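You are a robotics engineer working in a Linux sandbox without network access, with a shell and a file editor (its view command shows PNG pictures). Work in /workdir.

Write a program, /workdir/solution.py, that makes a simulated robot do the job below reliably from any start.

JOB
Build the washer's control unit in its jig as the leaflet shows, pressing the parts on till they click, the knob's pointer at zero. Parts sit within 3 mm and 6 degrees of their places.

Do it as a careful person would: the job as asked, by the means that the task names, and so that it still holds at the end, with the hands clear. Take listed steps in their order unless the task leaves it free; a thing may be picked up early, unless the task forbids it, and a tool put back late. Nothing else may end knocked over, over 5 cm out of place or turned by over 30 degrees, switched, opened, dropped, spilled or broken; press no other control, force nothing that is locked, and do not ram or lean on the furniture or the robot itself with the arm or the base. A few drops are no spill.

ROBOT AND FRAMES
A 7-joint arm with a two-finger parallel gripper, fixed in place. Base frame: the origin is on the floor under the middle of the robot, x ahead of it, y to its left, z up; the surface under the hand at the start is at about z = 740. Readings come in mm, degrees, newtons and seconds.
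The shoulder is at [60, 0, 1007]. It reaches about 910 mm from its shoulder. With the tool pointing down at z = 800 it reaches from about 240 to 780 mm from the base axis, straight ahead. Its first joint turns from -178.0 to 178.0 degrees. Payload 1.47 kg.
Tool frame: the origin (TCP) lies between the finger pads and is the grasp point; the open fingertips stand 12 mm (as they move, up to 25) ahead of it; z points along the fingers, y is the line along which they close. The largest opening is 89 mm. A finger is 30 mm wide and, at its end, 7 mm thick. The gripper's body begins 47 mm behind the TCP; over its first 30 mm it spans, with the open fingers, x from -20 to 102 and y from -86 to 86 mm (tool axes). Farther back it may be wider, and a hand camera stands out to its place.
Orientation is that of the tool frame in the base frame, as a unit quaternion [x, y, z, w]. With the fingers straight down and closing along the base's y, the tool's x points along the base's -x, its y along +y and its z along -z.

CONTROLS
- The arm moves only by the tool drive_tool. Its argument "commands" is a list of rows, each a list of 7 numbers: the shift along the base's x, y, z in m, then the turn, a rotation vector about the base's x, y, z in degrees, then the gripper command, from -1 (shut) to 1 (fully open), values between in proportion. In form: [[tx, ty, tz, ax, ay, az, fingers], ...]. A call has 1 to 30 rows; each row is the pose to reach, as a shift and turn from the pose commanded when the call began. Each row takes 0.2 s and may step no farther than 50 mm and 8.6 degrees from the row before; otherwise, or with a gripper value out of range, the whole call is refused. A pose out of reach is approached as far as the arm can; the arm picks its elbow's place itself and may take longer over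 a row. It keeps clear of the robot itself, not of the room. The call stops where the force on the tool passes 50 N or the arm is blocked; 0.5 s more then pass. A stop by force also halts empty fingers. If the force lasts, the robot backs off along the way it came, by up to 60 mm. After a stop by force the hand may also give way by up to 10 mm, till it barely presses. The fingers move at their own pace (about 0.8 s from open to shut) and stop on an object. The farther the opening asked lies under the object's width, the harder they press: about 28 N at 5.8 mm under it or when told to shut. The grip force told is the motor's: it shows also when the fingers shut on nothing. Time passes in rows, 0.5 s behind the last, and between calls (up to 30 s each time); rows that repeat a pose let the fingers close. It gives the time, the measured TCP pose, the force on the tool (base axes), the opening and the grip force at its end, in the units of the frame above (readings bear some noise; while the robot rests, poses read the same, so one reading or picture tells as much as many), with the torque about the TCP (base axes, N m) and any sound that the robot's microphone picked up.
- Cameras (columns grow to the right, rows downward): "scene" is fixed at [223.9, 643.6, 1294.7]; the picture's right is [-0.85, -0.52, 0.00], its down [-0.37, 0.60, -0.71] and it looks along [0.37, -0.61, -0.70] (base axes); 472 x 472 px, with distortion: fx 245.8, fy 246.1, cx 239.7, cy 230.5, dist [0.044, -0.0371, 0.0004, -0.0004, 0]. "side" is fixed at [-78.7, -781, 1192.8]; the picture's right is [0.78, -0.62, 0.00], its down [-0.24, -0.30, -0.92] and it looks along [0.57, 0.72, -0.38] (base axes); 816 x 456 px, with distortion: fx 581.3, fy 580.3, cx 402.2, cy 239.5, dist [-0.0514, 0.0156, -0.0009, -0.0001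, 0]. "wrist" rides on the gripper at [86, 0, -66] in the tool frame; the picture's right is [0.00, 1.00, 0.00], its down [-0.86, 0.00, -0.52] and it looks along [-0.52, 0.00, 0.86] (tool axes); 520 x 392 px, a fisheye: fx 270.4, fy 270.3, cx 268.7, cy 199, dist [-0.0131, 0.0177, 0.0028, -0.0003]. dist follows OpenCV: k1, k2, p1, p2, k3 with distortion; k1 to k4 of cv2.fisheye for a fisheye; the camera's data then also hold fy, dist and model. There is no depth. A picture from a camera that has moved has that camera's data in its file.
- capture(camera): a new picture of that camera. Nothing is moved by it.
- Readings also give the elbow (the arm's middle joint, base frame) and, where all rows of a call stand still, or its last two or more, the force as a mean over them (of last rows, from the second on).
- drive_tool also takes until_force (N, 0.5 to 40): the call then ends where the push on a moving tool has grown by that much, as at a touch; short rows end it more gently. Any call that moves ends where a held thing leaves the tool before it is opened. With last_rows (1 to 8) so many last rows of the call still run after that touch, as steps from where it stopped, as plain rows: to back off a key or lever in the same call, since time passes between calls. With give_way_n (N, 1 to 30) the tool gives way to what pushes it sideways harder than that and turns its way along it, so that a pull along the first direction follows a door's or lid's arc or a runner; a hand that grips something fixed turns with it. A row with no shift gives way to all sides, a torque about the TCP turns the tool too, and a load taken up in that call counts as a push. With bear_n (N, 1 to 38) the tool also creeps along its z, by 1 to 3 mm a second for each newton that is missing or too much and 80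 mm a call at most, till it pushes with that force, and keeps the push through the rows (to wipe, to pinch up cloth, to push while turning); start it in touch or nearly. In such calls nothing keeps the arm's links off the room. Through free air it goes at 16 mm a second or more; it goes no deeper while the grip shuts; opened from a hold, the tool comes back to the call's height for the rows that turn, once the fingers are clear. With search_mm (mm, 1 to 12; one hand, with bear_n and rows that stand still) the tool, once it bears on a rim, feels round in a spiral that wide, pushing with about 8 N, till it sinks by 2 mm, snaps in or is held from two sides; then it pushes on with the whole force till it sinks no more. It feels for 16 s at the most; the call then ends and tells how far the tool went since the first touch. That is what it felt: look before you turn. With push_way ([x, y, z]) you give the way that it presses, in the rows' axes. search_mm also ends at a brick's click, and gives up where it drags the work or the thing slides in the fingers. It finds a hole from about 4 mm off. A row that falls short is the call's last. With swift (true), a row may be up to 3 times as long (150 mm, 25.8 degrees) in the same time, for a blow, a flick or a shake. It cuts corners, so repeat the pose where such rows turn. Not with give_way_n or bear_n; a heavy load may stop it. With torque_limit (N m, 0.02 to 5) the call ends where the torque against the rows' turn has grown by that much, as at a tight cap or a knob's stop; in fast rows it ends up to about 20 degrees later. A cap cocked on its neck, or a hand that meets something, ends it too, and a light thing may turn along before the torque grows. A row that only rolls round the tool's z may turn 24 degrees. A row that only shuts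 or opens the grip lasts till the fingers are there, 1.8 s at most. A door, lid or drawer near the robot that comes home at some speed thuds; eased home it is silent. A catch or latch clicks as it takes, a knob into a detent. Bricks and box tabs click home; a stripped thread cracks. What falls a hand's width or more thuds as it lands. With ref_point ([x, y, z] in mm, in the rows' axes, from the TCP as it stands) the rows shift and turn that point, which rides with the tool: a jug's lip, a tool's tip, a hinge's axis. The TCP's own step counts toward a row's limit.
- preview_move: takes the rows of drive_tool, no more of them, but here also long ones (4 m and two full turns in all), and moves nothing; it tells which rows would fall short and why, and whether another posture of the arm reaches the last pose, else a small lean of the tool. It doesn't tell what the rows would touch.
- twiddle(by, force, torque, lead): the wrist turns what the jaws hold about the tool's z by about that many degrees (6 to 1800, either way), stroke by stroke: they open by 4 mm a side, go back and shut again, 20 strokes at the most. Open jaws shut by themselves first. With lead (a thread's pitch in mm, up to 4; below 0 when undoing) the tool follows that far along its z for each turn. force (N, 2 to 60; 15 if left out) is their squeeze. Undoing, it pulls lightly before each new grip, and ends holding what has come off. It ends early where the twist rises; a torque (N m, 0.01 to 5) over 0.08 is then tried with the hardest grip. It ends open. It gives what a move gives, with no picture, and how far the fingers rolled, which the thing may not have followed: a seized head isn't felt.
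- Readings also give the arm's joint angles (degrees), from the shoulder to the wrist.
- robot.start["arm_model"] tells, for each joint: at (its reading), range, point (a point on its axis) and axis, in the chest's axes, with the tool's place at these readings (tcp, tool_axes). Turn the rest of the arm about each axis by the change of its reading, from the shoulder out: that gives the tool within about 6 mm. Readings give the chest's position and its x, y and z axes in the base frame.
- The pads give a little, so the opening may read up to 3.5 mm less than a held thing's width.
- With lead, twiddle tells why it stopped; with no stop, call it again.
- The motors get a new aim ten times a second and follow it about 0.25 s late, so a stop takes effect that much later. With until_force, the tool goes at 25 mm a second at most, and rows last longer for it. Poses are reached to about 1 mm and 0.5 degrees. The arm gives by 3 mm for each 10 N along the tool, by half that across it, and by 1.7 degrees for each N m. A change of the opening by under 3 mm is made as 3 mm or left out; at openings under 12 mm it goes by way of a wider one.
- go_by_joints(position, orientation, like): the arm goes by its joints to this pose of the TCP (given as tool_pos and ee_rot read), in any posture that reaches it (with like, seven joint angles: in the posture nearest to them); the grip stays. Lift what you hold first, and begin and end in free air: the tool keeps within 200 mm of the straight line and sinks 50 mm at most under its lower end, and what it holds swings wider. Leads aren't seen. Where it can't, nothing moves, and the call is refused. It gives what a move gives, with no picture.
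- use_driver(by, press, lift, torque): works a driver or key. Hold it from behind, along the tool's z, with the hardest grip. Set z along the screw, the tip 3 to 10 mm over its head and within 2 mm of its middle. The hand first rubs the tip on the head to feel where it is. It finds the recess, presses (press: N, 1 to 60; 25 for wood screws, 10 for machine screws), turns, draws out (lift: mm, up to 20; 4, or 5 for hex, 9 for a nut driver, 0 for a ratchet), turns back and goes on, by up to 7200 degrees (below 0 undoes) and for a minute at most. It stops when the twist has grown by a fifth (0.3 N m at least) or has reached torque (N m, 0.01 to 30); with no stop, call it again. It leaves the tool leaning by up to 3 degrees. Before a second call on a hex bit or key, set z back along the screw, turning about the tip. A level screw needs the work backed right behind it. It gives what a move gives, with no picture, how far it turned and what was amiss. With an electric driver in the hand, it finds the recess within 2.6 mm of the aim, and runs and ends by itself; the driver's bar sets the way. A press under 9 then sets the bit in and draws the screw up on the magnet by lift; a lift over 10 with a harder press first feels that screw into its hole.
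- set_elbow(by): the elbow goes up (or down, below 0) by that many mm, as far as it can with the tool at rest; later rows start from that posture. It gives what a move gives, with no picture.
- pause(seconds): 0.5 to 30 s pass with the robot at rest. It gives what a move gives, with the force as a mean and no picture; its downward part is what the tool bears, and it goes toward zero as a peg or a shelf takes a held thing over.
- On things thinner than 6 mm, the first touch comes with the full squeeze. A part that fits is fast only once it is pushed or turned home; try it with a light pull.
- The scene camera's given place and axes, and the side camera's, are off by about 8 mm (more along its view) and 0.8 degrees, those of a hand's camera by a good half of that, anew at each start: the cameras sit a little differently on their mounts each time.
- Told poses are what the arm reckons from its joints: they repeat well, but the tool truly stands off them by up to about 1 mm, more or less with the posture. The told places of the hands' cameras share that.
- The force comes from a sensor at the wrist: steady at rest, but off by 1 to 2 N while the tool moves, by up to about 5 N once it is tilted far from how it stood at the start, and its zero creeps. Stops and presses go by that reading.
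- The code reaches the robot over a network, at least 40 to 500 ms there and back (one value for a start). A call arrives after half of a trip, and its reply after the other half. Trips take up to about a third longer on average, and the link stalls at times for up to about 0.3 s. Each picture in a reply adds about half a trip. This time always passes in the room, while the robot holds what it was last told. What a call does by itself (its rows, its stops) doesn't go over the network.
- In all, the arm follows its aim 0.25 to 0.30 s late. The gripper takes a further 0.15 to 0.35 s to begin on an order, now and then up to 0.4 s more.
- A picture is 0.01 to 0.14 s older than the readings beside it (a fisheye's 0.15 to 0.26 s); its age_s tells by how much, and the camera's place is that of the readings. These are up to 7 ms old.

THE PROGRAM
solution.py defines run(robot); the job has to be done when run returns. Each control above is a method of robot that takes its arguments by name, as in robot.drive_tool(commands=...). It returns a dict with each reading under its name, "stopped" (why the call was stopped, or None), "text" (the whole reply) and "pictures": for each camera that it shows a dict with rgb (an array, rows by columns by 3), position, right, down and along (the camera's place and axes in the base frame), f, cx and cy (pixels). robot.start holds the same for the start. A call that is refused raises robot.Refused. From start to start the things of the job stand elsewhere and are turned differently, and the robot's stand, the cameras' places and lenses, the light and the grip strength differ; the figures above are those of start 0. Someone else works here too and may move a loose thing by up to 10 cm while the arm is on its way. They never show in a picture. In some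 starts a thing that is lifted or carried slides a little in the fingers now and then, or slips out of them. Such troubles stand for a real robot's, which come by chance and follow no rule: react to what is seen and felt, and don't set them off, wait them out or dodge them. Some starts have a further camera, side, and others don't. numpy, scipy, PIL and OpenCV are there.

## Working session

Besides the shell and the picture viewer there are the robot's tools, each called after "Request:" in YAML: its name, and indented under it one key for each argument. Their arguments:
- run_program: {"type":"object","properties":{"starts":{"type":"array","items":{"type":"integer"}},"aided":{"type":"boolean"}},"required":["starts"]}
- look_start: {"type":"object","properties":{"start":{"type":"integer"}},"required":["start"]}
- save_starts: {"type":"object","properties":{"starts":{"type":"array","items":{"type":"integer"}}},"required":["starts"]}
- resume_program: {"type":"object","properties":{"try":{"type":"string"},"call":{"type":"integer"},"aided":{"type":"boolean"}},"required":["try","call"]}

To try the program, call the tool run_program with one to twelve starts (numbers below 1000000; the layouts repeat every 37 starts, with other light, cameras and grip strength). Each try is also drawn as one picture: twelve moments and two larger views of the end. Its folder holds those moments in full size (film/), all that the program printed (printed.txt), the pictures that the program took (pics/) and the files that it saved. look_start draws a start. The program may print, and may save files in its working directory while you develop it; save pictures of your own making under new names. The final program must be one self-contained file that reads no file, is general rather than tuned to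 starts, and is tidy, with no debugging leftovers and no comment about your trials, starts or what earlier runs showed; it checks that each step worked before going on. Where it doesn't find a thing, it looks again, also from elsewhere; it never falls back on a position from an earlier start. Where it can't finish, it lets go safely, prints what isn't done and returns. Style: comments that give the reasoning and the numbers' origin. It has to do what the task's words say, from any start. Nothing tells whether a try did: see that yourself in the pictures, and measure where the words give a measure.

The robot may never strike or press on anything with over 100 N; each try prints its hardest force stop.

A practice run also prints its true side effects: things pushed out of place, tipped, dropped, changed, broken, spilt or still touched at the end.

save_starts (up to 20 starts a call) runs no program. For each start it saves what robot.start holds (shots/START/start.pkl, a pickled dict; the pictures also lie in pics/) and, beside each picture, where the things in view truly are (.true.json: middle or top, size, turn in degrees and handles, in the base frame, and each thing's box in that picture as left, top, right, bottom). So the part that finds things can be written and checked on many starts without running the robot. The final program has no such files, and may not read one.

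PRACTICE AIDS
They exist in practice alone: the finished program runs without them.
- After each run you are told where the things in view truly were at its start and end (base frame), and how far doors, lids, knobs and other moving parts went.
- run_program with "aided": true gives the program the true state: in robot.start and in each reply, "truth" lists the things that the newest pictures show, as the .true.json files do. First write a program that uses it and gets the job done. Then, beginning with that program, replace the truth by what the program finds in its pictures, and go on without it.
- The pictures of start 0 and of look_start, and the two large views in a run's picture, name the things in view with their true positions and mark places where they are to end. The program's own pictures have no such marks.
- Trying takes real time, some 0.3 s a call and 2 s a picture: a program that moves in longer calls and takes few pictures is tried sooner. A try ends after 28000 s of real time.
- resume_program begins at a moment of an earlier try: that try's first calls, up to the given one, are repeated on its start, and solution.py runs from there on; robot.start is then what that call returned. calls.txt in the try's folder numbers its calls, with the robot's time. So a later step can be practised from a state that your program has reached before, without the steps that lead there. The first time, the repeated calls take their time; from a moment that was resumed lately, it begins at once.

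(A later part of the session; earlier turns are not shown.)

```bash
cd /workdir; cat src/h_kin.py src/i_plan.py
```

```text
# ---------------------------------------------------------------- the arm

class Kinematics:
    """The arm's joints, from the model in robot.start."""

    # With the elbow bent less than 42 degrees the arm is within 10 mm of full
    # stretch and no longer follows a straight line well.
    LEAST_BEND = 42.0

    def __init__(self, start):
        model, chest = start['arm_model'], np.array(start['chest position'])
        self.at = np.array(model['at'])
        self.low, self.high = np.array(model['range']).T + [[3], [-3]]
        self.low[3] = self.LEAST_BEND
        self.points = np.array(model['point']) + chest
        self.axes = np.array(model['axis']) / np.linalg.norm(model['axis'], axis=1, keepdims=True)
        self.tool = pose(np.array(model['tcp']) + chest, np.array(model['tool_axes']).T)
        self.shoulder = self.points[0]

    def forward(self, joints):
        """The tool's pose, and each joint's place and axis."""
        rotation, offset, points, axes = np.eye(3), np.zeros(3), [], []
        for point, axis, angle in zip(self.points, self.axes, joints - self.at):
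            points.append(rotation @ point + offset)
            axes.append(rotation @ axis)
            own = turn(axis * angle)
            offset = offset + rotation @ (point - own @ point)
            rotation = rotation @ own
        return pose(offset, rotation) @ self.tool, np.array(points), np.array(axes)

    def bearing(self, point):
        return heading(point - self.shoulder)

    def radius(self, point):
        return float(np.linalg.norm((point - self.shoulder)[:2]))

    def at_polar(self, radius, bearing, z):
        return np.array([*(self.shoulder + radius * direction(bearing))[:2], z])

    def solve(self, tool):
        """The elbow-up posture that reaches a pose, or None. The third joint stays at zero."""
        bearing = self.bearing(tool[:3, 3])
        roll = wrap(bearing - heading(tool[:3, 1]) - 90)
        joints, moving = np.array([bearing, 25, 0, 110, 0, 45, roll], float), [0, 1, 3, 4, 5, 6]
        for _ in range(25):
            reached, points, axes = self.forward(joints)
            # 200 mm of lever put turns and shifts on one scale.
            error = np.r_[tool[:3, 3] - reached[:3, 3], 200 * np.radians(turn_of(tool[:3, :3] @ reached[:3, :3].T))]
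            if np.linalg.norm(error) < 0.3:
                joints[[0, 4, 6]] = wrap(joints[[0, 4, 6]])
                return joints if np.all((joints >= self.low) & (joints <= self.high)) else None
            slopes = np.vstack([np.cross(axes, reached[:3, 3] - points).T, 200 * axes.T])[:, moving]
            step = np.degrees(np.linalg.solve(slopes.T @ slopes + 30 * np.eye(6), slopes.T @ error))
            joints[moving] += step * min(1, 30 / np.abs(step).max())
        return None


def hand(position, yaw, lean=0.0):
    """A tool pose, fingers down, with the camera on the side that yaw names.

    A lean above zero swings the fingertips toward that side and raises the camera.
    """
    return flat(*position, yaw) @ spin(y=-lean) @ spin(x=180)


class Dropped(Exception):
    """The part has left the fingers."""


class Arm:
    """The robot's controls in terms of poses."""

    def __init__(self, robot):
        self.robot, self.reply = robot, robot.start
        self.kinematics = Kinematics(robot.start)
        self.aim = self.tool
        self.fingers = 1.0
        self.mount = np.eye(4)
        self.snapped = False    # whether the last catch that was heard snapped in, rather than popped out
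        self.load = None        # the opening at which a part is held

    @property
    def tool(self):
        return pose(self.reply['tool_pos'], Rotation.from_quat(self.reply['ee_rot']).as_matrix())

    @property
    def opening(self):
        return self.reply['grip_width']

    @property
    def joints(self):
        return np.array(self.reply['joint angles'])

    def note(self, reply):
        self.reply = reply
        for sound in re.findall('snap|pop', ' '.join(re.findall('^heard.*', reply['text'], re.MULTILINE))):
            self.snapped = sound == 'snap'
        if reply['stopped']:
            self.aim = self.tool
        if self.load and self.opening < self.load - 4:
            self.load = None
            raise Dropped
        return not reply['stopped']

    def drive(self, poses, **options):
        """One row for each pose. Tells whether the call ran to its end."""
        rows = [[*((p - self.aim)[:3, 3] / 1000), *turn_of(p[:3, :3] @ self.aim[:3, :3].T), self.fingers]
                for p in poses]
        reply = self.robot.drive_tool(commands=[[float(x) for x in row] for row in rows], **options)
        self.aim = poses[-1]
        return self.note(reply)

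    def follow(self, poses, **options):
        return all(self.drive(poses[k:k + 30], **options) for k in range(0, len(poses), 30))

    def line(self, target, step=25.0, **options):
        """A straight move. The last row is repeated, so that the arm is at rest for a picture."""
        start = self.aim
        offset, swing = (target - start)[:3, 3], turn_of(target[:3, :3] @ start[:3, :3].T)
        count = int(max(np.linalg.norm(offset) / step, np.linalg.norm(swing) / 7)) + 1
        poses = [pose(start[:3, 3] + offset * k / count, turn(swing * k / count) @ start[:3, :3])
                 for k in range(1, count + 1)] + [target]
        return self.follow(poses, **options)

    def stay(self, rows, **options):
        return self.drive([self.aim] * rows, **options)

    def open_to(self, opening):
        """Sets the opening that the following rows ask for; the command is linear in it."""
        self.fingers = float(np.clip(opening / 44.4 - 1, -1, 1))

    def sink(self, target, start, force):
        """Down onto a pose from start mm over it, till a touch. Tells whether there was one.

        Friction leaves the joints up to 1 mm short, alike for all of a move in one
        direction. So the miss is read on the way down and taken off the aim.
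        """
        above = shift(z=start) @ target
        self.line(above, 5)
        offset, swing = (above - self.tool)[:3, 3] * (1, 1, 0), above[:3, :3] @ self.tool[:3, :3].T
        aim = pose(target[:3, 3] + offset, swing @ target[:3, :3])
        return not self.drive([shift(z=z) @ aim for z in np.arange(start - 3, -5, -3)], until_force=force)

    def relax(self):
        """Takes the load off without a pull or a shove: after a stop, the arm aims at where it truly is."""
        self.drive([self.aim @ shift(z=z) for z in range(1, 9)], until_force=1.5)

    def by_joints(self, joints):
        target = self.kinematics.forward(joints)[0]
        try:
            reply = self.robot.go_by_joints(
                position=target[:3, 3].tolist(), like=joints.tolist(),
                orientation=Rotation.from_matrix(target[:3, :3]).as_quat().tolist())
        except self.robot.Refused:
            # The same way in rows; 3 degrees of all joints together stay under a row's 50 mm.
            postures = np.linspace(self.joints, joints, int(np.abs(joints - self.joints).sum() / 3) + 2)
            return self.follow([self.kinematics.forward(posture)[0] for posture in postures])
        self.aim = target
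        return self.note(reply)

    def look(self):
        reply = self.robot.capture(camera='wrist')
        return View(reply['pictures']['wrist'], self.tool, self.opening, self.mount)



# ---------------------------------------------------------------- planning

def hand_points(opening):
    """Points on the outside of the fingers, the body and the camera, in the tool frame."""
    tip, inner = tip_depth(opening), opening / 2
    half = np.vstack([
        lattice(np.linspace(-15, 15, 5), (inner, inner + 7.5), tip - np.array([0, 8, 16, 28])),
        lattice((-19, 0, 19), (inner + 20, inner + 36), (tip - 42,)),
        lattice((-20, 10, 40, 70, 102), (0, 43, 86), (-47, -77)),
        lattice((-40, 35, 110), (0, 43, 86), (-85, -120)),
        lattice((-45, 45), (0, 55), (-170,))])
    return np.vstack([half, half * (1, -1, 1)])


def fingertips(width):
    """The corners of the fingers' ends as they hold a part, in the tool frame."""
    return lattice((-15, 15), (-width / 2 - 4, width / 2 + 4), (tip_depth(width),))


def swung(thing, tool, swing):
    """A thing as it is after the hand that holds it has leant on by the swing."""
    return Thing(thing.kind, tool @ spin(y=swing) @ inverse(tool) @ thing.frame)


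@dataclass
class Hold:
    """A place where the fingers can close on a part."""
    point: np.ndarray
    yaw: float
    span: float
    suits_seat: bool
    tips: float = 2.0       # how high over the bench the fingertips stay
    slack: float = 12.0     # how much wider than the span the fingers come
    cost: float = 0.0
    rolls: bool = True      # whether the hand may lean sideways; the pads then tip the part likewise


@dataclass
class Grasp:
    tool: np.ndarray
    width: float
    use: str                # 'seat': straight to its seat; 'flip': to turn it up; 'shift': to lay it elsewhere; 'fish'
    cost: float = 0.0
    slack: float = 12.0
    swing: float = 0.0      # how far the hand leans on before it sets a flipped part down

    @property
    def opening(self):
        return self.width + self.slack


class Planner:
    """Chooses grasps, resting places and routes that the arm reaches and that touch nothing."""

    TRAVEL = 150.0      # the TCP's height in transit: the fingertips pass 58 mm over the finished unit
    APPROACH = 32.0     # the last stretch to a part goes along the fingers
    # The lean at the grasp and the swing of a flip. The hand's body keeps 20 mm off the bench
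    # between leans of -28 and 62 degrees, which makes just a quarter turn.
    FLIPS = ((-28, 90), (62, -90), (-28, 65), (62, -65), (50, -65))

    def __init__(self, kinematics, bench):
        self.kinematics, self.bench = kinematics, bench
        self.foot = Bulk(pose(kinematics.shoulder - 150 * UP), np.array([100, 100, 260]), True)    # the arm's own

    def raised(self, tool):
        return shift(z=max(0.0, self.bench.level + self.TRAVEL - tool[2, 3])) @ tool

    def obstacles(self, but=None):
        return self.bench.furniture() + [thing.bulk for thing in self.bench.things if thing is not but]

    def arm_clearance(self, joints, obstacles):
        """How far the forearm and wrist, taken as 55 mm thick all round, are from the bench and obstacles."""
        _, points, _ = self.kinematics.forward(joints)
        points = np.vstack([np.linspace(points[3], points[5], 7), np.linspace(points[5], points[6], 3)])
        return min(clearance(points, obstacles), points[:, 2].min() - self.bench.level) - 55

    def room(self, tool, opening, obstacles):
        """The hand's clearance on its way in to a pose; zero if the arm can't work there."""
        own = hand_points(opening)
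        points = apply(tool, np.vstack([own - (0, 0, back) for back in (0, 16, self.APPROACH)]))
        room = clearance(points, obstacles + [self.foot])
        if room < 0.5 or apply(tool, own[own[:, 2] < -30])[:, 2].min() < self.bench.level + 8:
            return 0.0
        joints = self.kinematics.solve(tool)
        if joints is None or self.arm_clearance(joints, obstacles) < 10 or self.kinematics.solve(self.hover(tool)) is None:
            return 0.0
        return room

    def hover(self, tool, long=False):
        """Where the last look at a part is taken. The camera stands back, if it can, to see a long one's near end."""
        back = self.raised(tool @ shift(35, 0, -110))
        if long and tool[2, 2] < -0.99 and self.kinematics.solve(back) is not None:
            return back
        return self.raised(tool @ shift(z=-110))

    def set_down(self, tool, width, height):
        """The tool moved up or down till the lowest corner of the fingers is so high over the bench."""
        return shift(z=self.bench.level + height - apply(tool, fingertips(width))[:, 2].min()) @ tool

    def holds(self, thing):
        """Where the fingers can close on a thing."""
        kind, frame = thing.kind, thing.frame
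        x, length, width, height = kind.body
        middle = apply(frame, (x, 0, height / 2))
        if kind.round and abs(frame[2, 2]) > 0.9:
            # The knob's pointer is measured best when it points at the camera.
            return [Hold(middle, yaw_of(frame) + turned, width, kind is not KNOB or turned == 90, rolls=False)
                    for turned in range(0, 360, 15)]
        if kind.long:
            return [Hold(middle, yaw_of(frame) + turned, width, True, kind.tips) for turned in (0, 180)] + self.spare_holds(thing)
        # The selector can't be taken by foot and shaft.
        spans = (length, width) if kind is SELECTOR else (length, width, height)
        return [Hold(middle, heading(frame[:3, axis]) + turned, span, axis == 1 or kind is SELECTOR, rolls=not kind.round)
                for axis, span in enumerate(spans) for turned in (-90, 90) if abs(frame[2, axis]) < 0.5]

    @staticmethod
    def spare_holds(thing):
        """Holds on a long part for when a neighbour, or the end of the reach, rules out the usual one."""
        kind, yaw = thing.kind, yaw_of(thing.frame)
        if kind is BOARD:       # by the other two faces of its transformer
            return [Hold(apply(thing.frame, (kind.body[0], 0, 0)), yaw + turned, kind.body[1], False, 7, cost=30, rolls=False)
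                    for turned in (-90, 90)]
        places = [(x, 0, kind.body[2], kind.tips, 12) for x in (-76, -38, 38, 76)]
        if kind is HOUSING:     # by one wall, between the ribs
            places += [(x, 26.7 * side, 5.9, 4.5, 12) for x in (-76, 0, 76) for side in (-1, 1)]
        else:                   # by a rail of the fascia, with one finger in its window
            places += [(0, 19 * side, 21, 8, 7) for side in (-1, 1)]
        return [Hold(apply(thing.frame, (x, y, 0)), yaw + turned, span, False, tips, slack, 0.7 * abs(x) + 40 * bool(y))
                for x, y, span, tips, slack in places for turned in (0, 180)]

    def grasps(self, thing):
        """The ways of taking a thing that bring it on: to its seat, or nearer to upright."""
        for hold in self.holds(thing):
            if not thing.upright:
                yield from self.flips(thing, hold.yaw, hold.span)
            elif hold.suits_seat:
                yield Grasp(self.set_down(hand(hold.point, hold.yaw), hold.span, thing.kind.tips), hold.span, 'seat')

    def shifts(self, thing):
        """The ways of taking a thing only to lay it elsewhere: leaning to reach it, or off-centre to clear a neighbour."""
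        top = 2 * (thing.middle[2] - self.bench.level)
        stances = list(product((-20, -10, 0, 10, 20, 28, 36, 44, 52), (0, -8, 8, -16, 16, -24, 24), (0,)))
        stances += product((0, 10), (0,), (-10, 10))
        for hold, (lean, side, aside) in product(self.holds(thing), stances):
            # A sideways lean lifts one fingertip; it still has to reach well down the part.
            lifted = hold.tips + (hold.span + 4) * np.sin(np.radians(abs(side)))
            if side and (not hold.rolls or lifted > top - (6 if hold.slack == 12 else 0)):
                continue
            tool = hand(hold.point, hold.yaw, lean) @ spin(x=side)
            # Leaning, the pad's lower corner is brought to the part, rather than its middle.
            touch = apply(tool, (aside or np.clip(-lean / 2, -10, 10), 0, tip_depth(hold.span) - 4))
            tool = self.set_down(shift(*(hold.point - touch)[:2]) @ tool, hold.span, hold.tips)
            cost = 200 + hold.cost + abs(lean) + 2 * abs(side) + 2 * abs(aside)
            yield Grasp(tool, hold.span, 'shift', cost, min(hold.slack, 8) if aside else hold.slack)

    def flips(self, thing, yaw, span):
        """Grasps from which a swing about the line of the fingers turns a part's top upward by one face.

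        The fingers have to clear the bench both before and after, so their end cuts across the
        part's corner. That leaves too little of the smallest parts: these are swung by 65 degrees
        only, and tip onto the new face when they are let go.
        """
        _, length, width, height = thing.kind.body
        if thing.kind.round:
            length = width = 0      # the pads touch it along a line
        skin = apply(thing.frame, lattice(*(np.linspace(-0.4, 0.4, 5) * size for size in (length, width)),
                                          np.linspace(0.1, 0.9, 5) * height))
        body = thing.points[thing.kind.points[:, 2] < height + 1]
        new_base, new_height = np.ptp(body[:, 2]), np.ptp(body @ direction(yaw))
        tipping = np.degrees(np.arctan2(new_base, new_height))
        if new_height > 40 and not thing.kind.round:
            return
        moves = lattice(np.arange(-20, 21), (0,), np.arange(-32, 8))
        for lean, swing in self.FLIPS:
            tool = hand(thing.middle, yaw, lean)
            after = swung(thing, tool, swing)
            if after.frame[2, 2] < thing.frame[2, 2] + 0.5 or 90 - abs(swing) > 0.65 * tipping:
                continue
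            corners = fingertips(span) + moves[:, None]
            clear = ((apply(tool, corners)[..., 2].min(1) > self.bench.level + 2)
                     & (apply(tool @ spin(y=swing), corners)[..., 2].min(1) > after.points[:, 2].min() + 2))
            on_pad = apply(inverse(tool), skin) - moves[:, None]
            covered = ((np.abs(on_pad[..., 0]) < 14.5) & (on_pad[..., 2] < tip_depth(span) - 0.5)).mean(1) * clear
            best = (covered - 0.002 * np.linalg.norm(moves - (0, 0, 7), axis=1)).argmax()
            if covered[best] > 0.1:
                cost = 100 + 60 * max(0.0, 0.6 - covered[best]) + 25 * (abs(swing) < 90)
                yield Grasp(tool @ pose(moves[best]), span, 'flip', cost, swing=swing)

    def fishing(self, footprint, yaws, lowest, solids):
        """Grasps of something that lies on the solids and is known by its footprint: the narrow and deep ones first."""
        middle, grasps = footprint.mean(0), []
        for yaw, aside in product(yaws, (0, -8, 8)):
            across = (footprint - middle) @ direction(yaw + 90)
            span = np.ptp(across)
            place = flat(*middle, yaw) @ shift(aside, across.min() + span / 2)
            # The fingers come 5 mm wide of it, are 7 mm thick, and close in by up to 10 mm on a blurred outline.
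            closing = np.arange(max(0, span / 2 - 10), span / 2 + 14, 2)
            swept = apply(place, lattice(range(-16, 17, 2), np.r_[closing, -closing], (0,)))
            tips = max([lowest] + [solid.top_over(swept) + 1 for solid in solids]) - self.bench.level
            tool = self.set_down(hand(place[:3, 3], yaw), span, tips)
            if span < 75 and self.room(tool, span + 10, self.bench.furniture(jig=False)):
                # What has dropped onto a socket or peg can't turn, and jams in a grip that is not square to the unit.
                skew = abs(wrap(yaw - yaw_of(self.bench.jig), 90)) > 1
                grasps.append(Grasp(tool, span, 'fish', tips + 0.2 * span + 0.2 * abs(aside) + 4 * skew, 10))
        return sorted(grasps, key=lambda grasp: grasp.cost)

    def plan(self, thing, joints):
        """The best grasp and, unless it serves for the seat, where to set the thing down. None if there is none."""
        obstacles = self.obstacles(but=thing)
        for grasps in (self.grasps, self.shifts):
            rated = []
            for grasp in sorted(grasps(thing), key=lambda grasp: grasp.cost):
                if len(rated) > 3 and grasp.cost >= min(cost for cost, _ in rated):
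                    break
                room = self.room(grasp.tool, grasp.opening, obstacles)
                if room:
                    roll = self.kinematics.solve(grasp.tool)[6]
                    rated.append((grasp.cost + 6 * max(0.0, 8 - room) + (abs(roll) + abs(roll - joints[6])) / 30, grasp))
            # The search for a place takes seconds where there is none, so few grasps get one.
            for _, grasp in sorted(rated, key=itemgetter(0))[:4]:
                place = None if grasp.use == 'seat' else self.resting_place(thing, grasp)
                if grasp.use == 'seat' or place is not None:
                    return grasp, place
        return None

    def resting_place(self, thing, grasp):
        """A free spot within easy reach where the grasp can leave the thing and the next can take it.

        Returns the thing's frame as it is let go and as it then lies, or None.
        """
        kinematics, bench = self.kinematics, self.bench
        held, obstacles = inverse(grasp.tool) @ thing.frame, self.obstacles(but=thing)
        released, settled = (swung(thing, grasp.tool, swing).grounded() for swing in (grasp.swing, 90 * np.sign(grasp.swing)))
        spots = [kinematics.at_polar(radius, bearing, bench.level)
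                 for radius in range(360, 661, 30) for bearing in range(-90, 121, 4)]
        spots.sort(key=lambda spot: np.linalg.norm(spot - thing.middle) + abs(kinematics.radius(spot) - 520))
        facing, own = heading((released @ inverse(held))[:3, 1]) - 90, Thing(thing.kind, settled).bulk.points()
        places = (flat(*spot, kinematics.bearing(spot) - facing + turned)
                  for spot in spots if bench.on_mat(spot, 60) and clearance(spot[None] + 8 * UP, obstacles) > 40
                  for turned in (0, 30, -30, 60, -60, 90, -90, 180))
        free = (place for place in places
                if bench.on_mat(apply(place, own), 30).all() and clearance(apply(place, own), obstacles) > 28)
        for place in islice(free, 400):
            later = self.grasps(Thing(thing.kind, place @ settled))
            if (self.room(place @ released @ inverse(held), grasp.opening, obstacles) > 8
                    and any(self.room(then.tool, then.opening, obstacles) > 3 for then in later)):
                return place @ released, place @ settled
        return None

    def route(self, start, end, points):
        """Postures from one to the other, such that the points (tool frame) clear the furniture.

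        The arm may go directly, draw in before or after it swings round, or both.
        """
        furniture, level = self.bench.furniture() + [self.foot], self.bench.level
        tucked = self.kinematics.solve(hand(self.kinematics.at_polar(430, 0, level + self.TRAVEL + 30), 0))

        def facing(posture, other):
            return np.r_[other[0], posture[1:6], other[6]]

        routes = []
        for stops in ([], [facing(end, start)], [facing(start, end)], [facing(tucked, start), facing(tucked, end)]):
            stops = [start, *stops, end]
            postures = np.vstack([np.linspace(a, b, int(np.abs(b - a).max() / 6) + 2) for a, b in zip(stops, stops[1:])])
            swept = np.vstack([apply(self.kinematics.forward(posture)[0], points) for posture in postures])
            routes.append((min(clearance(swept, furniture), swept[:, 2].min() - level - 30), stops))
            if routes[-1][0] > 25:
                break
        stops = max(routes, key=lambda route: route[0])[1]
        # go_by_joints keeps within 200 mm of the straight line, which holds for swings of up to 70 degrees.
        return [posture for a, b in zip(stops, stops[1:])
                for posture in np.linspace(a, b, int(abs(b[0] - a[0]) / 70) + 2)[1:]]
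```

```bash
cd /workdir; sed -n 1,300p src/j_build.py
```

```text
# ---------------------------------------------------------------- the job

class Stuck(Exception):
    """The job can't go on."""


class Builder:
    CAMERA = np.array([86, 0, -66])     # in the tool frame, from the task
    SURE = 0.38     # a right fit has a support of 0.5 or more, a misplaced one of under 0.3

    def __init__(self, robot):
        self.arm = Arm(robot)
        self.kinematics = self.arm.kinematics
        self.bench = Bench(level=740.0)     # the task's rough figure, till the fingers have felt it
        self.planner = Planner(self.kinematics, self.bench)
        self.unit = {}      # the jig and the long parts in it, by kind
        self.held = None    # the part in the fingers, with its frame in the tool's
        self.grasp = None
        self.origin = None  # where that part was picked up
        self.sank = False   # whether it went all the way down onto its seat
        self.last_views = []    # of the unit, after the last step
        self.tumbled = set()    # the kinds of which a part may have fallen over

    def say(self, *words):
        pass

    # ------------------------------------------------------------ moving and looking

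    def rise(self):
        above = self.planner.raised(self.arm.aim)
        if above[2, 3] > self.arm.aim[2, 3] + 1:
            self.arm.line(above, 40)

    def travel(self, target):
        """Straight up, by the joints to over the target, and straight down. Tells whether it got there."""
        arm, planner = self.arm, self.planner
        self.rise()
        points = hand_points(arm.opening)[::3]
        if self.held:
            points = np.vstack([points, self.held.bulk.points()[::5]])
        posture = self.kinematics.solve(planner.raised(target))
        if posture is None:
            return False
        return all(arm.by_joints(stop) for stop in planner.route(arm.joints, posture, points)) and arm.line(target, 40)

    def look(self):
        return self.bench.balance(self.arm.look())

    def overlook(self, radius, bearing, lean):
        """A picture from 330 mm over the bench, as a list of one; empty if the arm can't get there."""
        eye = self.kinematics.at_polar(radius, bearing, self.bench.level + 330)
        self.arm.open_to(89)
        return [self.arm.look()] if self.travel(hand(eye, bearing, lean) @ shift(*-self.CAMERA)) else []

    def sweep(self, offset):
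        """Pictures of all that the arm reaches, in a near and a far ring."""
        return [view for radius, lean, bearings in ((400, 14, range(-50, 91, 35)), (530, 43, range(95, -56, -30)))
                for bearing in bearings for view in self.overlook(radius, bearing + offset, lean)]

    def view_along(self, frame):
        """Pictures from over both ends of something as long as the jig, or those that the arm can take."""
        arm, views = self.arm, {}
        arm.open_to(89)
        for yaw in sorted((yaw_of(frame), yaw_of(frame) + 180), key=lambda yaw: -direction(yaw) @ arm.aim[:3, 0]):
            if self.travel(hand((*frame[:2, 3], self.bench.level + 165), yaw) @ shift(35)):
                views[yaw] = self.look()
        return [views[yaw] for yaw in sorted(views)]

    def take_stock(self, views):
        """Finds the loose parts anew in a sweep's pictures."""
        bench = self.bench
        bench.things = []
        # Each long part is blanked once found, so that one grey strip is not taken for another.
        for kind in (FASCIA, BOARD, HOUSING):
            if kind not in self.unit:
                thing = bench.find_long(kind, Plan(views, self.kinematics.shoulder, 960, bench.level + 8, bench.large()), views)
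                bench.things += [thing] if thing else []
        for view in views:
            bench.update(view)
        self.say('stock', len(bench.things), bench.things)

    def survey(self):
        bench, shoulder = self.bench, self.kinematics.shoulder
        for offset in (0, 17, -17):
            views = self.sweep(offset)
            bench.learn_mat(views)
            views = [bench.balance(view) for view in views]
            plan = Plan(views, shoulder, 960, bench.level + 8)
            jig, bench.leaflet = bench.find_long(JIG, plan, views), bench.find_leaflet(plan, views)
            if jig and self.calibrate(jig.frame):
                break
        else:
            raise Stuck('the jig was not found')
        for view in views:
            view.remount(self.arm.mount)
        plan = Plan(views, shoulder, 960, bench.level)
        bench.edge, bench.leaflet = plan.outline(), bench.find_leaflet(plan, views)
        self.take_stock(views)
        self.last_views = self.view_along(bench.jig)

    def calibrate(self, jig):
        """Feels the jig's height, and finds how the camera sits from pictures of the jig."""
        arm, bench = self.arm, self.bench
        yaw, views = yaw_of(jig), []
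        for x, height, turned, lean in ((-30, 150, 0, 0), (-90, 70, 0, 0), (0, 150, 90, 25), (90, 70, 180, 0), (30, 150, 180, 0)):
            if self.travel(hand(apply(jig, (x, 0, 8)), yaw + turned, lean) @ shift(z=-height)):
                views.append(self.look())
        arm.open_to(18)
        plate = hand(apply(jig, (0, 0, 8 + tip_depth(18))), yaw + 180)
        arm.line(shift(z=15) @ plate, 40)
        touched = not arm.line(shift(z=-15) @ plate, 3, until_force=3)
        level = arm.tool[2, 3] - tip_depth(arm.opening) - 8
        arm.line(shift(z=30) @ plate)
        if not touched:
            return False
        bench.level = jig[2, 3] = level
        mount, frame, support = fit_mount(views, JIG.shape, jig)
        self.say('calibrated', level, mount[:3, 3], turn_of(mount), frame[:2, 3], yaw_of(frame), support)
        if support < 0.6:       # the jig's plain, sharp edges give 0.7 or more
            return False
        # Only now is its label sure to be seen where it is looked for.
        thing = max((Thing(JIG, frame @ spin(z=turned)) for turned in (0, 180)), key=lambda end: bench.marked(end, views, 2))
        arm.mount, bench.jig, self.unit = mount, thing.frame, {JIG: thing}
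        return True

    # ------------------------------------------------------------ picking up

    def known(self, kind):
        return [thing for thing in self.bench.things if thing.kind is kind and thing.belief]

    def find(self, kind):
        """A loose part of this kind that can be taken, the surest and nearest; if none is known, it is searched for."""
        for offset in (17, -17, 0):
            if not self.known(kind):
                self.take_stock([self.bench.balance(view) for view in self.sweep(offset)])
        if not self.known(kind):
            raise Stuck(f'no {kind.name} was found')
        things = sorted(self.known(kind), key=lambda thing: gap(thing.frame, self.bench.jig) - 600 * thing.belief)
        return next((thing for thing in things if self.planner.plan(thing, self.arm.joints)), things[0])

    def view_round(self, point):
        """Two pictures of the surroundings of a place, a near and a far one."""
        views = []
        for beyond in (-70, 70):
            radius = self.kinematics.radius(point) + beyond
            eye = np.clip(radius - 60, 400, 530)
            # The fingers take up the lower part of the picture, so the place is put 14 degrees
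            # above the camera's axis, which itself lies 31 degrees under the fingers' line.
            lean = np.clip(np.degrees(np.arctan2(radius - eye, 330)) + 17, 10, 55)
            views += [self.bench.balance(view) for view in self.overlook(eye, self.kinematics.bearing(point), lean)]
        return views

    def look_round(self, kind, point):
        """Looks for a part round the place where it was lost from sight."""
        bench, views = self.bench, self.view_round(point)
        if views and kind.long:
            thing = bench.find_long(kind, Plan(views, point, 320, bench.level + 8, bench.large()), views)
            bench.things += [thing] if thing else []
        for view in views:
            bench.update(view)
        self.say('looked round', self.known(kind))

    def look_again(self, thing, others):
        """The part as a new picture shows it, or None if it is not there."""
        bench, kind, view = self.bench, thing.kind, self.look()
        thing.distance = np.inf
        bench.update(view, others)
        if thing in bench.things:
            # It makes no spot of its own if it is long, or joins a neighbour in the picture.
            turning = 2.5 if kind.long else 12 if kind.period or not thing.upright else 0
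            thing.frame, support = fit(view, kind.shape, thing.frame, (6, 6, 0, 0, 0, turning),
                                       thing.frame[:3, :3] if kind.long else np.eye(3))
            if kind.long:
                support *= bench.marked(thing, [view], 2) ** 0.5
            thing.belief, thing.distance = support * (support > self.SURE), np.linalg.norm(thing.middle - view.eye)
            self.say('refitted', thing, support)
            if kind.long and not thing.belief:
                bench.things.remove(thing)
        seen = min(self.known(kind), key=lambda other: gap(other.frame, thing.frame), default=None)
        if seen and gap(seen.frame, thing.frame) < 130 and seen.distance < 350:
            if kind is RING and seen.frame[:3, 2] @ thing.frame[:3, 2] < -0.5:      # a picture doesn't tell its top
                seen.frame = seen.overturned()
            return seen
        self.look_round(kind, thing.middle)
        return None

    def examine(self, thing):
        """Pictures of a part from three sides; from one alone, a part that has fallen over may seem upright."""
        self.arm.open_to(89)
        bearing = self.kinematics.bearing(thing.middle)
        # 80 mm aside, the camera looks down at about 50 degrees and sees top and side alike.
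        return [self.look() for turned in (-120, 0, 120)
                if self.travel(self.planner.raised(hand(thing.middle, bearing + turned) @ shift(80)))]

    def fetch(self, kind):
        """Takes a part as its seat needs it, first standing it up or bringing it nearer if need be."""
        arm, planner = self.arm, self.planner
        thing, others, retaken = None, [], False
        for attempt in range(20):
            if thing is None:
                thing, others = self.find(kind), []
            if not thing.upright and kind is not SELECTOR:      # which is delivered lying
                self.tumbled.add(kind)
            if kind in self.tumbled and not kind.long and not others:
                others = self.examine(thing)
                thing = self.look_again(thing, others[:-1]) if others else thing
                self.say('examined', len(others), thing)
                if thing is None:
                    continue
            plan = planner.plan(thing, arm.joints)
            if plan is None:
                self.say('NOTE no plan', thing)
                self.bench.things.remove(thing)
                self.look_round(kind, thing.middle)
                thing = None
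                continue
            arm.open_to(plan[0].opening)
            hover = planner.hover(plan[0].tool, kind.long)
            thing = self.look_again(thing, others) if self.travel(hover) else None
            plan = thing and planner.plan(thing, arm.joints)
            self.say('seen', kind.name, thing, plan)
            if not plan:
                continue
            grasp, place = plan
            # The picture should be fresh when the fingers go down. If it calls for a grasp a long
            # way off, another is taken from there; but only once, as two grasps may be equally good.
            step = inverse(hover) @ planner.hover(grasp.tool, kind.long)
            if np.linalg.norm(step[:3, 3]) > 45 or np.linalg.norm(turn_of(step)) > 35:
                retaken = not retaken
                if retaken or not self.travel(hover @ step):
                    continue
            others, retaken = [], False
            # The pads give by up to 3.5 mm, but mostly by under 1; a fallen part's height and width differ by 1.5 or more.
            wary = kind in self.tumbled and not kind.long and attempt < 8
            if not self.grip(thing, grasp, 4.5 if place else 1.3 if wary else 3.5):
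                continue
            if place is None:
                return
            thing = self.lay_down(*place)
        raise Stuck(f'the {kind.name} could not be picked up')

    def grip(self, thing, grasp, tolerance=4.5):
        """Goes down to a part and shuts on it. Tells whether it holds the part, as wide as planned within the tolerance."""
        arm, fishing = self.arm, grasp.use == 'fish'
        arm.open_to(grasp.opening)
        before = grasp.tool @ shift(z=-self.planner.APPROACH)
        arm.line(before, 35)
        touched = not arm.line(grasp.tool, 5, until_force=5)
        # A touch near the end is the fingertips on what the part lies on; an earlier one, on a part.
        if np.linalg.norm((grasp.tool - arm.tool)[:3, 3]) > (2.5 if touched and not fishing else 6):
            self.say('descent stopped', (grasp.tool - arm.tool)[:3, 3])
            arm.line(before)
            return False
        if touched:
            self.say('touched', (grasp.tool - arm.tool)[:3, 3], arm.reply['force'])
            arm.line(shift(z=0.7) @ arm.tool)
        arm.open_to(0)
        arm.stay(1)
        self.say('gripped', arm.opening, grasp.width, arm.reply['grasp_force'], (inverse(grasp.tool) @ arm.tool)[:3, 3])
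        # The pads centre and square the part; along them, it stays where it was.
        along = (inverse(arm.tool) @ grasp.tool)[:3, 3] * (1, 0, 1)
        self.held, self.grasp = Thing(thing.kind, shift(*along) @ inverse(grasp.tool) @ thing.frame), grasp
        if fishing:
            good = arm.opening > min(thing.kind.size) - 2
        else:
            # The fingers would also shut on a long part that has been moved along itself.
            good = abs(arm.opening - grasp.width) < tolerance and (
                not thing.kind.long or self.fit_held(self.look())[1] > self.SURE)
        if not good:
            self.say('NOTE bad grip')
            self.let_go(max(arm.opening + 6, grasp.opening))
            return False
        arm.load = arm.opening
        self.bench.things = [other for other in self.bench.things if other is not thing]
        return True

    def lay_down(self, released, settled):
        """Sets the held part down on the bench, by touch. Returns it as a loose thing."""
        arm, thing = self.arm, Thing(self.held.kind, settled)
        tool = released @ inverse(self.held.frame)
        if self.travel(shift(z=26) @ tool):
            arm.line(shift(z=-4) @ tool, 4, until_force=4)
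            self.say('laid', (arm.tool - tool)[:3, 3], arm.reply['force'], arm.opening)
        self.let_go(self.grasp.opening)
        self.bench.things.append(thing)
        return thing

    def put_back(self):
        """Lays a part that is held upright back on the bench."""
        thing = self.carried()
        level = Thing(thing.kind, flat(*thing.frame[:3, 3], yaw_of(thing.frame)))
        grasp = Grasp(level.frame @ inverse(self.held.frame), self.grasp.width, 'shift')
        place = self.planner.resting_place(level, grasp) or (self.origin, self.origin)
        return self.lay_down(*place)

    def let_go(self, opening):
        arm = self.arm
        self.held = arm.load = None
```

```bash
cd /workdir; sed -n 301,570p src/j_build.py; cat dev/debug.py
```

```text
        arm.open_to(opening)
        arm.stay(1)
        arm.line(arm.aim @ shift(z=-self.planner.APPROACH), 16)

    # ------------------------------------------------------------ fitting

    def carried(self):
        return self.held and Thing(self.held.kind, self.arm.tool @ self.held.frame)

    def refit_base(self, views, base):
        """Measures a long part in the unit anew: it has a millimetre of play. Tells whether it was seen."""
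        covers = [(thing.shape, thing.frame) for thing in (*self.unit.values(), self.carried()) if thing and thing is not base]
        fits = [fit(view, base.shape, base.frame, (2.5, 2.5, 0, 0, 0, 0.8), base.frame[:3, :3], covers) for view in views]
        self.say('base', base.kind.name, *[((inverse(self.bench.jig) @ frame)[:2, 3], yaw_of(inverse(self.bench.jig) @ frame), support) for frame, support in fits])
        frames = [frame for frame, support in fits if support > self.SURE]
        if frames:
            mean = np.mean(frames, 0)
            base.frame = flat(*mean[:3, 3], yaw_of(mean))
        return bool(frames)

    def fit_held(self, view):
        """The held part's frame in the tool's as the picture shows it, and the support."""
        kind, frame = self.held.kind, view.tool @ self.held.frame
        if kind.long:       # shift, tilt and skew are too many for one search, so they take turns
            plays = (4, 1.5, 6, 0, 0, 0), (6, 0, 10, 0, 7, 0), (2, 1.5, 0, 0, 0, 1), (2, 0, 2, 0, 1.5, 0)
        else:               # on a small part, a slide down the fingers looks like one along them
            plays = [(5, 1, 0, 0, 0, 10 if kind is KNOB else 3 if kind.period else 0)]
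        for play in plays:
            frame, support = fit(view, kind.shape, frame, play, view.tool[:3, :3])
        self.say('held', (inverse(view.tool) @ frame - self.held.frame)[:3, 3], turn_of(inverse(view.tool) @ frame @ inverse(self.held.frame)), support)
        return inverse(view.tool) @ frame, support

    def measure_held(self, view):
        """Takes note of how the part sits in the fingers now. Tells whether it sits well enough to be fitted."""
        held = self.held
        frame, support = self.fit_held(view)
        change, middle = frame @ inverse(held.frame), apply(held.frame, (held.kind.body[0], 0, 0))
        # Between the pads it can only slide in their plane, and tilt about the line of the fingers.
        slide, tilt = (apply(change, middle) - middle) * (1, 0, 1), turn_of(change)[1]
        slid = np.linalg.norm(slide)
        if support < self.SURE or slid > 2.5 and not held.kind.long:
            self.say('SLID?', slide, support)
            return False
        if held.kind.long and max(slid, abs(tilt)) > 1.5:
            self.say('SLID', slide, tilt)
            held.frame = pose(middle + slide) @ spin(y=tilt) @ pose(-middle) @ held.frame
            return slid < 7 and abs(tilt) < 5
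        # Nothing has slid. The picture before the grasp and this one are equally good, to 0.5 mm; so they are averaged.
        held.frame = pose(held.frame[:3, 3] + (slide[0] / 2, 0, 0), (frame if held.kind is KNOB else held.frame)[:3, :3])
        return True

    def seated(self, seat):
        """The tool's pose with the held part on the seat: fingers across the unit, the camera over its middle."""
        held, kind = self.held.frame, self.held.kind
        turns = np.arange(0, 360, kind.period) if kind.period else [half - yaw_of(inverse(held)) for half in (0, 180)]
        inward = -np.sign(apply(inverse(self.bench.jig), seat[:3, 3])[0] + 5) * seat[:3, 0]
        return max((seat @ spin(z=turned) @ inverse(held) for turned in turns), key=lambda tool: tool[:3, 0] @ inward)

    def press(self, target):
        """Lowers the held part onto its seat and presses it home. Tells whether it is home."""
        arm, catches = self.arm, self.held.kind not in (HOUSING, BOARD)

        def height():
            return arm.tool[2, 3] - target[2, 3]

        state = lambda name: self.say(name, (inverse(target) @ arm.tool)[:3, 3] * (1, 1, -1), turn_of(inverse(target) @ arm.tool), arm.reply['force'], arm.snapped, arm.opening)
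        arm.snapped = False
        arm.sink(target, 18, 4)
        state('touch')
        # Giving way sideways, the part follows its chamfers. It then rests on its catch,
        # 1.3 mm up, or on the rim of its peg or socket, 5 mm up.
        arm.stay(5, bear_n=14, give_way_n=1)
        state('light')
        if height() > 2.8 and not arm.snapped:
            arm.stay(3, bear_n=14, search_mm=4)
            state('search')
        for force, highest in ((28, 6), (37, 2.8), (37, 2.8)):
            # Over 5 mm aside, it has slid off its peg rather than onto it.
            if catches and not arm.snapped and height() < highest and gap(arm.tool, target) < 5:
                arm.stay(5, bear_n=force, give_way_n=1)
                state('press')
        arm.relax()
        state('unloaded')
        self.sank = height() < 0 and gap(arm.tool, target) < 3
        return arm.snapped if catches else height() < 2.2

    def insert(self, base, x, z, fussy):
        """Sets the held part on its seat and presses it home. Tells whether that worked; if not, it is still held."""
        arm, kind = self.arm, self.held.kind
        self.sank = False
        for _ in range(2):
            if not self.travel(shift(z=26) @ self.seated(base.frame @ shift(x, 0, z))):
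                return False
            view = self.look()
            if not kind.long:
                self.refit_base([view], base)
            if not self.measure_held(view) and fussy:
                return False
            target = self.seated(base.frame @ shift(x, 0, z))
            if self.press(target):
                self.let_go(arm.opening + 8)
                return True
            arm.line(shift(z=26) @ target, 8)
        return False

    def inspect(self, kind, base, x, z):
        """Tells whether a part has stayed home since the fingers left it; if so, it counts as part of the unit."""
        views, seat = self.view_along(self.bench.jig), base.frame @ shift(x, 0, z)
        if kind.long:
            self.unit[kind] = Thing(kind, seat)
        seen = {each: self.refit_base(views, self.unit[each])
                for each in ((FASCIA,) if FASCIA in self.unit else (HOUSING, BOARD)) if each in self.unit}
        if not kind.long:
            self.say('inspected', *[((inverse(base.frame @ shift(x, 0, z)) @ frame)[:2, 3], yaw_of(inverse(base.frame) @ frame), support) for frame, support in (fit(view, kind.shape, base.frame @ shift(x, 0, z), (3, 3, 0, 0, 0, 10 if kind.period else 0), seat[:3, :3]) for view in views)])
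        # Housing and board only lie in their places; the others' catches are heard to snap in, or to pop out again.
        if not (seen[kind] if kind in (HOUSING, BOARD) else self.arm.snapped):
            self.say('NOTE not home')
            self.unit.pop(kind, None)
            return False
        if not kind.long:
            base.shape = base.shape.joined(kind.shape, x, z)
        self.last_views = views
        return True

    def zero_knob(self, seat):
        """Checks the fitted knob's pointer, and turns it to zero if it is off by more than twice the fit's 1.7 degrees."""
        for _ in range(4):
            view = min(self.last_views, key=lambda view: gap(view.camera, seat))
            frame, support = max((fit(view, KNOB.shape, seat @ spin(z=turned), (2, 2, 0, 0, 0, 12), seat[:3, :3])
                                  for turned in range(0, 360, 20)), key=itemgetter(1))
            off = yaw_of(inverse(seat) @ frame)
            self.say('pointer', off, support)
            if abs(off) < 3.5 or support < self.SURE:
                return
            height = seat[2, 3] - self.bench.level + KNOB.tips
            tool = self.planner.set_down(hand(seat[:3, 3], yaw_of(seat) + off / 2), KNOB.size[0], height)
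            grasp = Grasp(tool, KNOB.size[0], 'seat')
            self.arm.open_to(grasp.opening)
            if self.travel(self.planner.raised(tool)) and self.grip(Thing(KNOB, seat), grasp):
                self.arm.line(tool @ spin(z=off), torque_limit=0.4)     # the tool's z points down
                self.say('NOTE turned', turn_of(inverse(tool) @ self.arm.tool), self.arm.reply['torque'], self.arm.reply['stopped'])
                self.let_go(grasp.opening)
            self.last_views = self.view_along(self.bench.jig)
        print("The knob's pointer is not at zero.")

    # ------------------------------------------------------------ after a slip

    def recover(self, kind, point):
        """Finds a part that left the fingers over the point, and lays it on the mat if it lies on anything else."""
        self.held = self.arm.load = None
        self.tumbled.add(kind)
        self.rise()
        self.arm.stay(3)
        tried = []
        for _ in range(6):
            thing, grasps = self.stray_long(kind, point) if kind.long else self.stray_small(kind, point)
            self.say('stray', thing, grasps[:1], thing and thing.frame[2])
            if not grasps:
                return
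            # After a failure, the fingers rather close along another line, or take hold elsewhere.
            grasp = min(grasps, key=lambda grasp: grasp.cost + sum(
                4 * (abs(grasp.tool[:3, 1] @ tool[:3, 1]) > 0.85) * (1 + (gap(grasp.tool, tool) < 4)) for tool in tried))
            point = thing.middle
            tried.append(grasp.tool)
            self.arm.open_to(grasp.opening)
            if self.travel(self.planner.raised(grasp.tool)) and self.grip(thing, grasp):
                # Giving way, the hand centres on the part; pushed sideways, that would lift what it sits on.
                self.arm.stay(4, give_way_n=1)
                self.say('centred', (inverse(grasp.tool) @ self.arm.tool)[:3, 3], turn_of(inverse(grasp.tool) @ self.arm.tool), self.arm.reply['force'], self.arm.opening)
                self.arm.aim = self.arm.tool
                self.arm.line(shift(z=30) @ self.arm.aim, 5, until_force=8)
                self.put_back()
                return

    def solids(self):
        return [solid for thing in (*self.unit.values(), *self.bench.things) for solid in thing.solids]

    def stray_small(self, kind, point):
        """A stand-in for a small part on the jig, whose pose is unknown, and grasps of it; none if it is not there."""
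        self.look_round(kind, point)
        footprint = self.bench.footprint(self.view_along(self.bench.jig), self.last_views, self.solids())
        self.say('footprint', None if footprint is None else (apply(inverse(self.bench.jig), footprint.mean(0)), len(footprint)))
        if footprint is None:
            return None, []
        middle = footprint.mean(0)
        # A part on the mat right beside the jig casts its shadow on it.
        if any(thing.bulk.distances(middle[None])[0] < 15 for thing in self.known(kind)):
            return None, []
        grasps = self.planner.fishing(footprint, yaw_of(self.bench.jig) + np.arange(0, 360, 15),
                                      max(self.bench.level + 2, middle[2] - 12), self.solids())
        return Thing(kind, pose(middle - 12 * UP)), grasps

    def stray_long(self, kind, point):
        """A long part and grasps of it; none if it lies flat on the mat."""
        bench = self.bench
        views = self.view_along(bench.jig)
        befores = self.last_views if len(views) == len(self.last_views) else []
        views += self.view_round(point)
        frame = bench.cover(kind, views, befores, point)
        thing = bench.find_askew(kind, frame, self.view_along(frame) + views)
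        if thing is None:
            return None, []
        if thing.points[:, 2].max() < bench.level + kind.points[:, 2].max() + 4:
            thing.frame = flat(*thing.frame[:2, 3], bench.level, yaw_of(thing.frame))
            bench.things.append(thing)
            return thing, []
        x, length, width, height = kind.body
        foot = apply(thing.frame, lattice((x - 15, x + 15), (-width / 2, width / 2), (0,)))
        yaw = yaw_of(thing.frame)
        grasps = self.planner.fishing(foot + height / 2 * thing.frame[:3, 2], (yaw, yaw + 180),
                                      foot[:, 2].mean() + kind.tips, self.solids())
        # The pads will take out its roll, but not its pitch.
        thing.frame = flat(*thing.frame[:3, 3], yaw) @ spin(y=-np.degrees(np.arcsin(thing.frame[2, 0])))
        return thing, grasps

    # ------------------------------------------------------------ the steps

    def build(self, step):
        kind, onto, x, z = step
        base, lost_at = self.unit[onto], None
        for attempt in range(8):
            try:
                if lost_at is not None:
                    self.recover(kind, lost_at)
                self.fetch(kind)
                self.origin, lost_at = self.carried().frame, None
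                # A part that looks out of place is taken anew; if it keeps looking so, it is tried all the same.
                if not self.insert(base, x, z, fussy=attempt % 3 < 2):
                    thing = self.put_back()
                    # Upside down, the ring slips right over its rim and meets no catch.
                    if kind is RING and kind in self.tumbled and self.sank:
                        thing.frame = thing.overturned()
                    self.tumbled.add(kind)
                    if not self.refit_base(self.view_along(self.bench.jig), base):
                        raise Stuck(f'the {onto.name} has left its place')
                elif self.inspect(kind, base, x, z):
                    if kind is KNOB:
                        self.zero_knob(base.frame @ shift(x, 0, z))
                    return
                else:
                    lost_at = apply(base.frame, (x, 0, z))
            except Dropped:
                lost_at, self.held = self.carried().middle, None
                self.say('DROPPED', lost_at, apply(inverse(self.bench.jig), lost_at))
        raise Stuck(f'the {kind.name} did not go home')

    def withdraw(self):
        """Leaves nothing in the hand, and the hand clear of everything."""
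        if self.held:
            with suppress(Dropped):
                self.put_back()
        self.rise()


def run(robot):
    builder, done = Builder(robot), 0
    try:
        builder.survey()
        for step in STEPS:
            builder.build(step)
            done += 1
    except Exception as trouble:        # whatever it was, the hand still has to be cleared
        builder.say('NOTE', __import__('traceback').format_exc())
        print(f'Stopped: {trouble}. Not fitted:', ', '.join(step[0].name for step in STEPS[done:]))
    with suppress(robot.Refused):
        builder.withdraw()


# ---- development only
import pickle as _pk, time as _time
np.set_printoptions(precision=2, suppress=True, linewidth=200)
_LOG = open('log.txt', 'w'); _VIEWS = []
def _fmt(w):
    if isinstance(w, (float, np.floating)): return f'{w:.2f}'
    if isinstance(w, Thing): return f'<{w.kind.name} {w.frame[:2,3].round(1)} {yaw_of(w.frame @ spin(y=0 if w.upright else -90)):.0f} {"" if w.upright else "LYING "}b={w.belief:.2f}>'
    if isinstance(w, Grasp): return f'<{w.use} yaw {heading(w.tool[:3,1])-90:.0f} lean {np.degrees(np.arcsin(w.tool[2,0])):.0f}/{np.degrees(np.arcsin(w.tool[2,1])):.0f}>'
    if isinstance(w, np.ndarray) and w.shape == (4, 4): return f'[{w[:3,3].round(1)}]'
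    if isinstance(w, (tuple, list)): return '(' + ' '.join(_fmt(x) for x in w) + ')'
    return str(w)
def _say(self, *words):
    print(f'{self.arm.reply["clock"]:6.1f} c{self.arm.calls} v{len(_VIEWS)-1}', *map(_fmt, words), file=_LOG, flush=True)
Builder.say = _say
Arm.calls = 0
_note, _look, _build, _run = Arm.note, Arm.look, Builder.build, run
_T0 = _time.time()
def _n(self, reply):
    self.calls += 1
    if _time.process_time() > 400 or _time.time() - _T0 > 2400:
        print('WATCHDOG', _time.process_time(), _time.time() - _T0, file=_LOG, flush=True); raise SystemExit('watchdog')
    heard = [l for l in reply['text'].splitlines() if l.startswith('heard') and 'snap' not in l]
    if heard or reply['stopped'] and 'changed by as much' not in reply['stopped']:
        print(f'{reply["clock"]:6.1f} c{self.calls} !!', reply['stopped'], heard, reply['grip_width'], file=_LOG, flush=True)
    return _note(self, reply)
def _l(self):
    self.calls += 1
    reply = self.robot.capture(camera='wrist'); picture = reply['pictures']['wrist']
    b = _B[0]
    if b.held and reply.get('truth'):
        c = b.carried(); mid = apply(c.frame, (-9.5 if c.kind is HOUSING else 0, 0, c.kind.size[2] / 2))
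        T = reply['truth']; T = T['things'] if isinstance(T, dict) else T
        t = min(T, key=lambda t: np.linalg.norm(np.array(t['centre']) - mid)) if T else None
        if t and np.linalg.norm(np.array(t['centre']) - mid) < 30:
            b.say('   truth in tool', t['name'], (np.array(t['centre']) - mid) @ self.tool[:3, :3], wrap(t.get('yaw', 0) - yaw_of(c.frame), c.kind.period or 1), t.get('tilt'))
    _VIEWS.append(dict(pic=picture, tool=self.tool, w=self.opening, mount=self.mount, level=b.bench.level, mat=b.bench.mat, truth=reply.get('truth'), leaflet=b.bench.leaflet, edge=b.bench.edge, done=list(_DONE),
                       held=b.held and (b.held.kind.name, b.held.frame.copy()), unit=[(t.kind.name, t.frame.copy()) for t in b.unit.values()],
                       things=[(t.kind.name, t.frame.copy()) for t in b.bench.things]))
    _pk.dump(_VIEWS[-1], open(f'v{len(_VIEWS)-1:03d}.pkl', 'wb'))
    return View(picture, self.tool, self.opening, self.mount)
def _b(self, step):
    self.say('=====', step[0].name, step[2])
    _build(self, step); _DONE.append(STEPS.index(step))
_DONE = []
_B = []
_init = Builder.__init__
def _i(self, robot):
    _init(self, robot); _B.append(self)
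Arm.note, Arm.look, Builder.build, Builder.__init__ = _n, _l, _b, _i
def run(robot):
    _go = robot.go_by_joints
    def go(**k):
        try: return _go(**k)
        except robot.Refused as e:
            _B[0].say('!! REFUSED', e, np.array(k['position']), np.array(k['like']), _B[0].arm.joints); raise
    robot.go_by_joints = go
    t = _time.time()
    _run(robot)
    _B[0].say('END', _time.time() - t, _time.process_time())
try:
    import resource as _res
    _res.setrlimit(_res.RLIMIT_CPU, (520, 530))
except Exception as _e:
    print('no rlimit', _e, file=_LOG)
```

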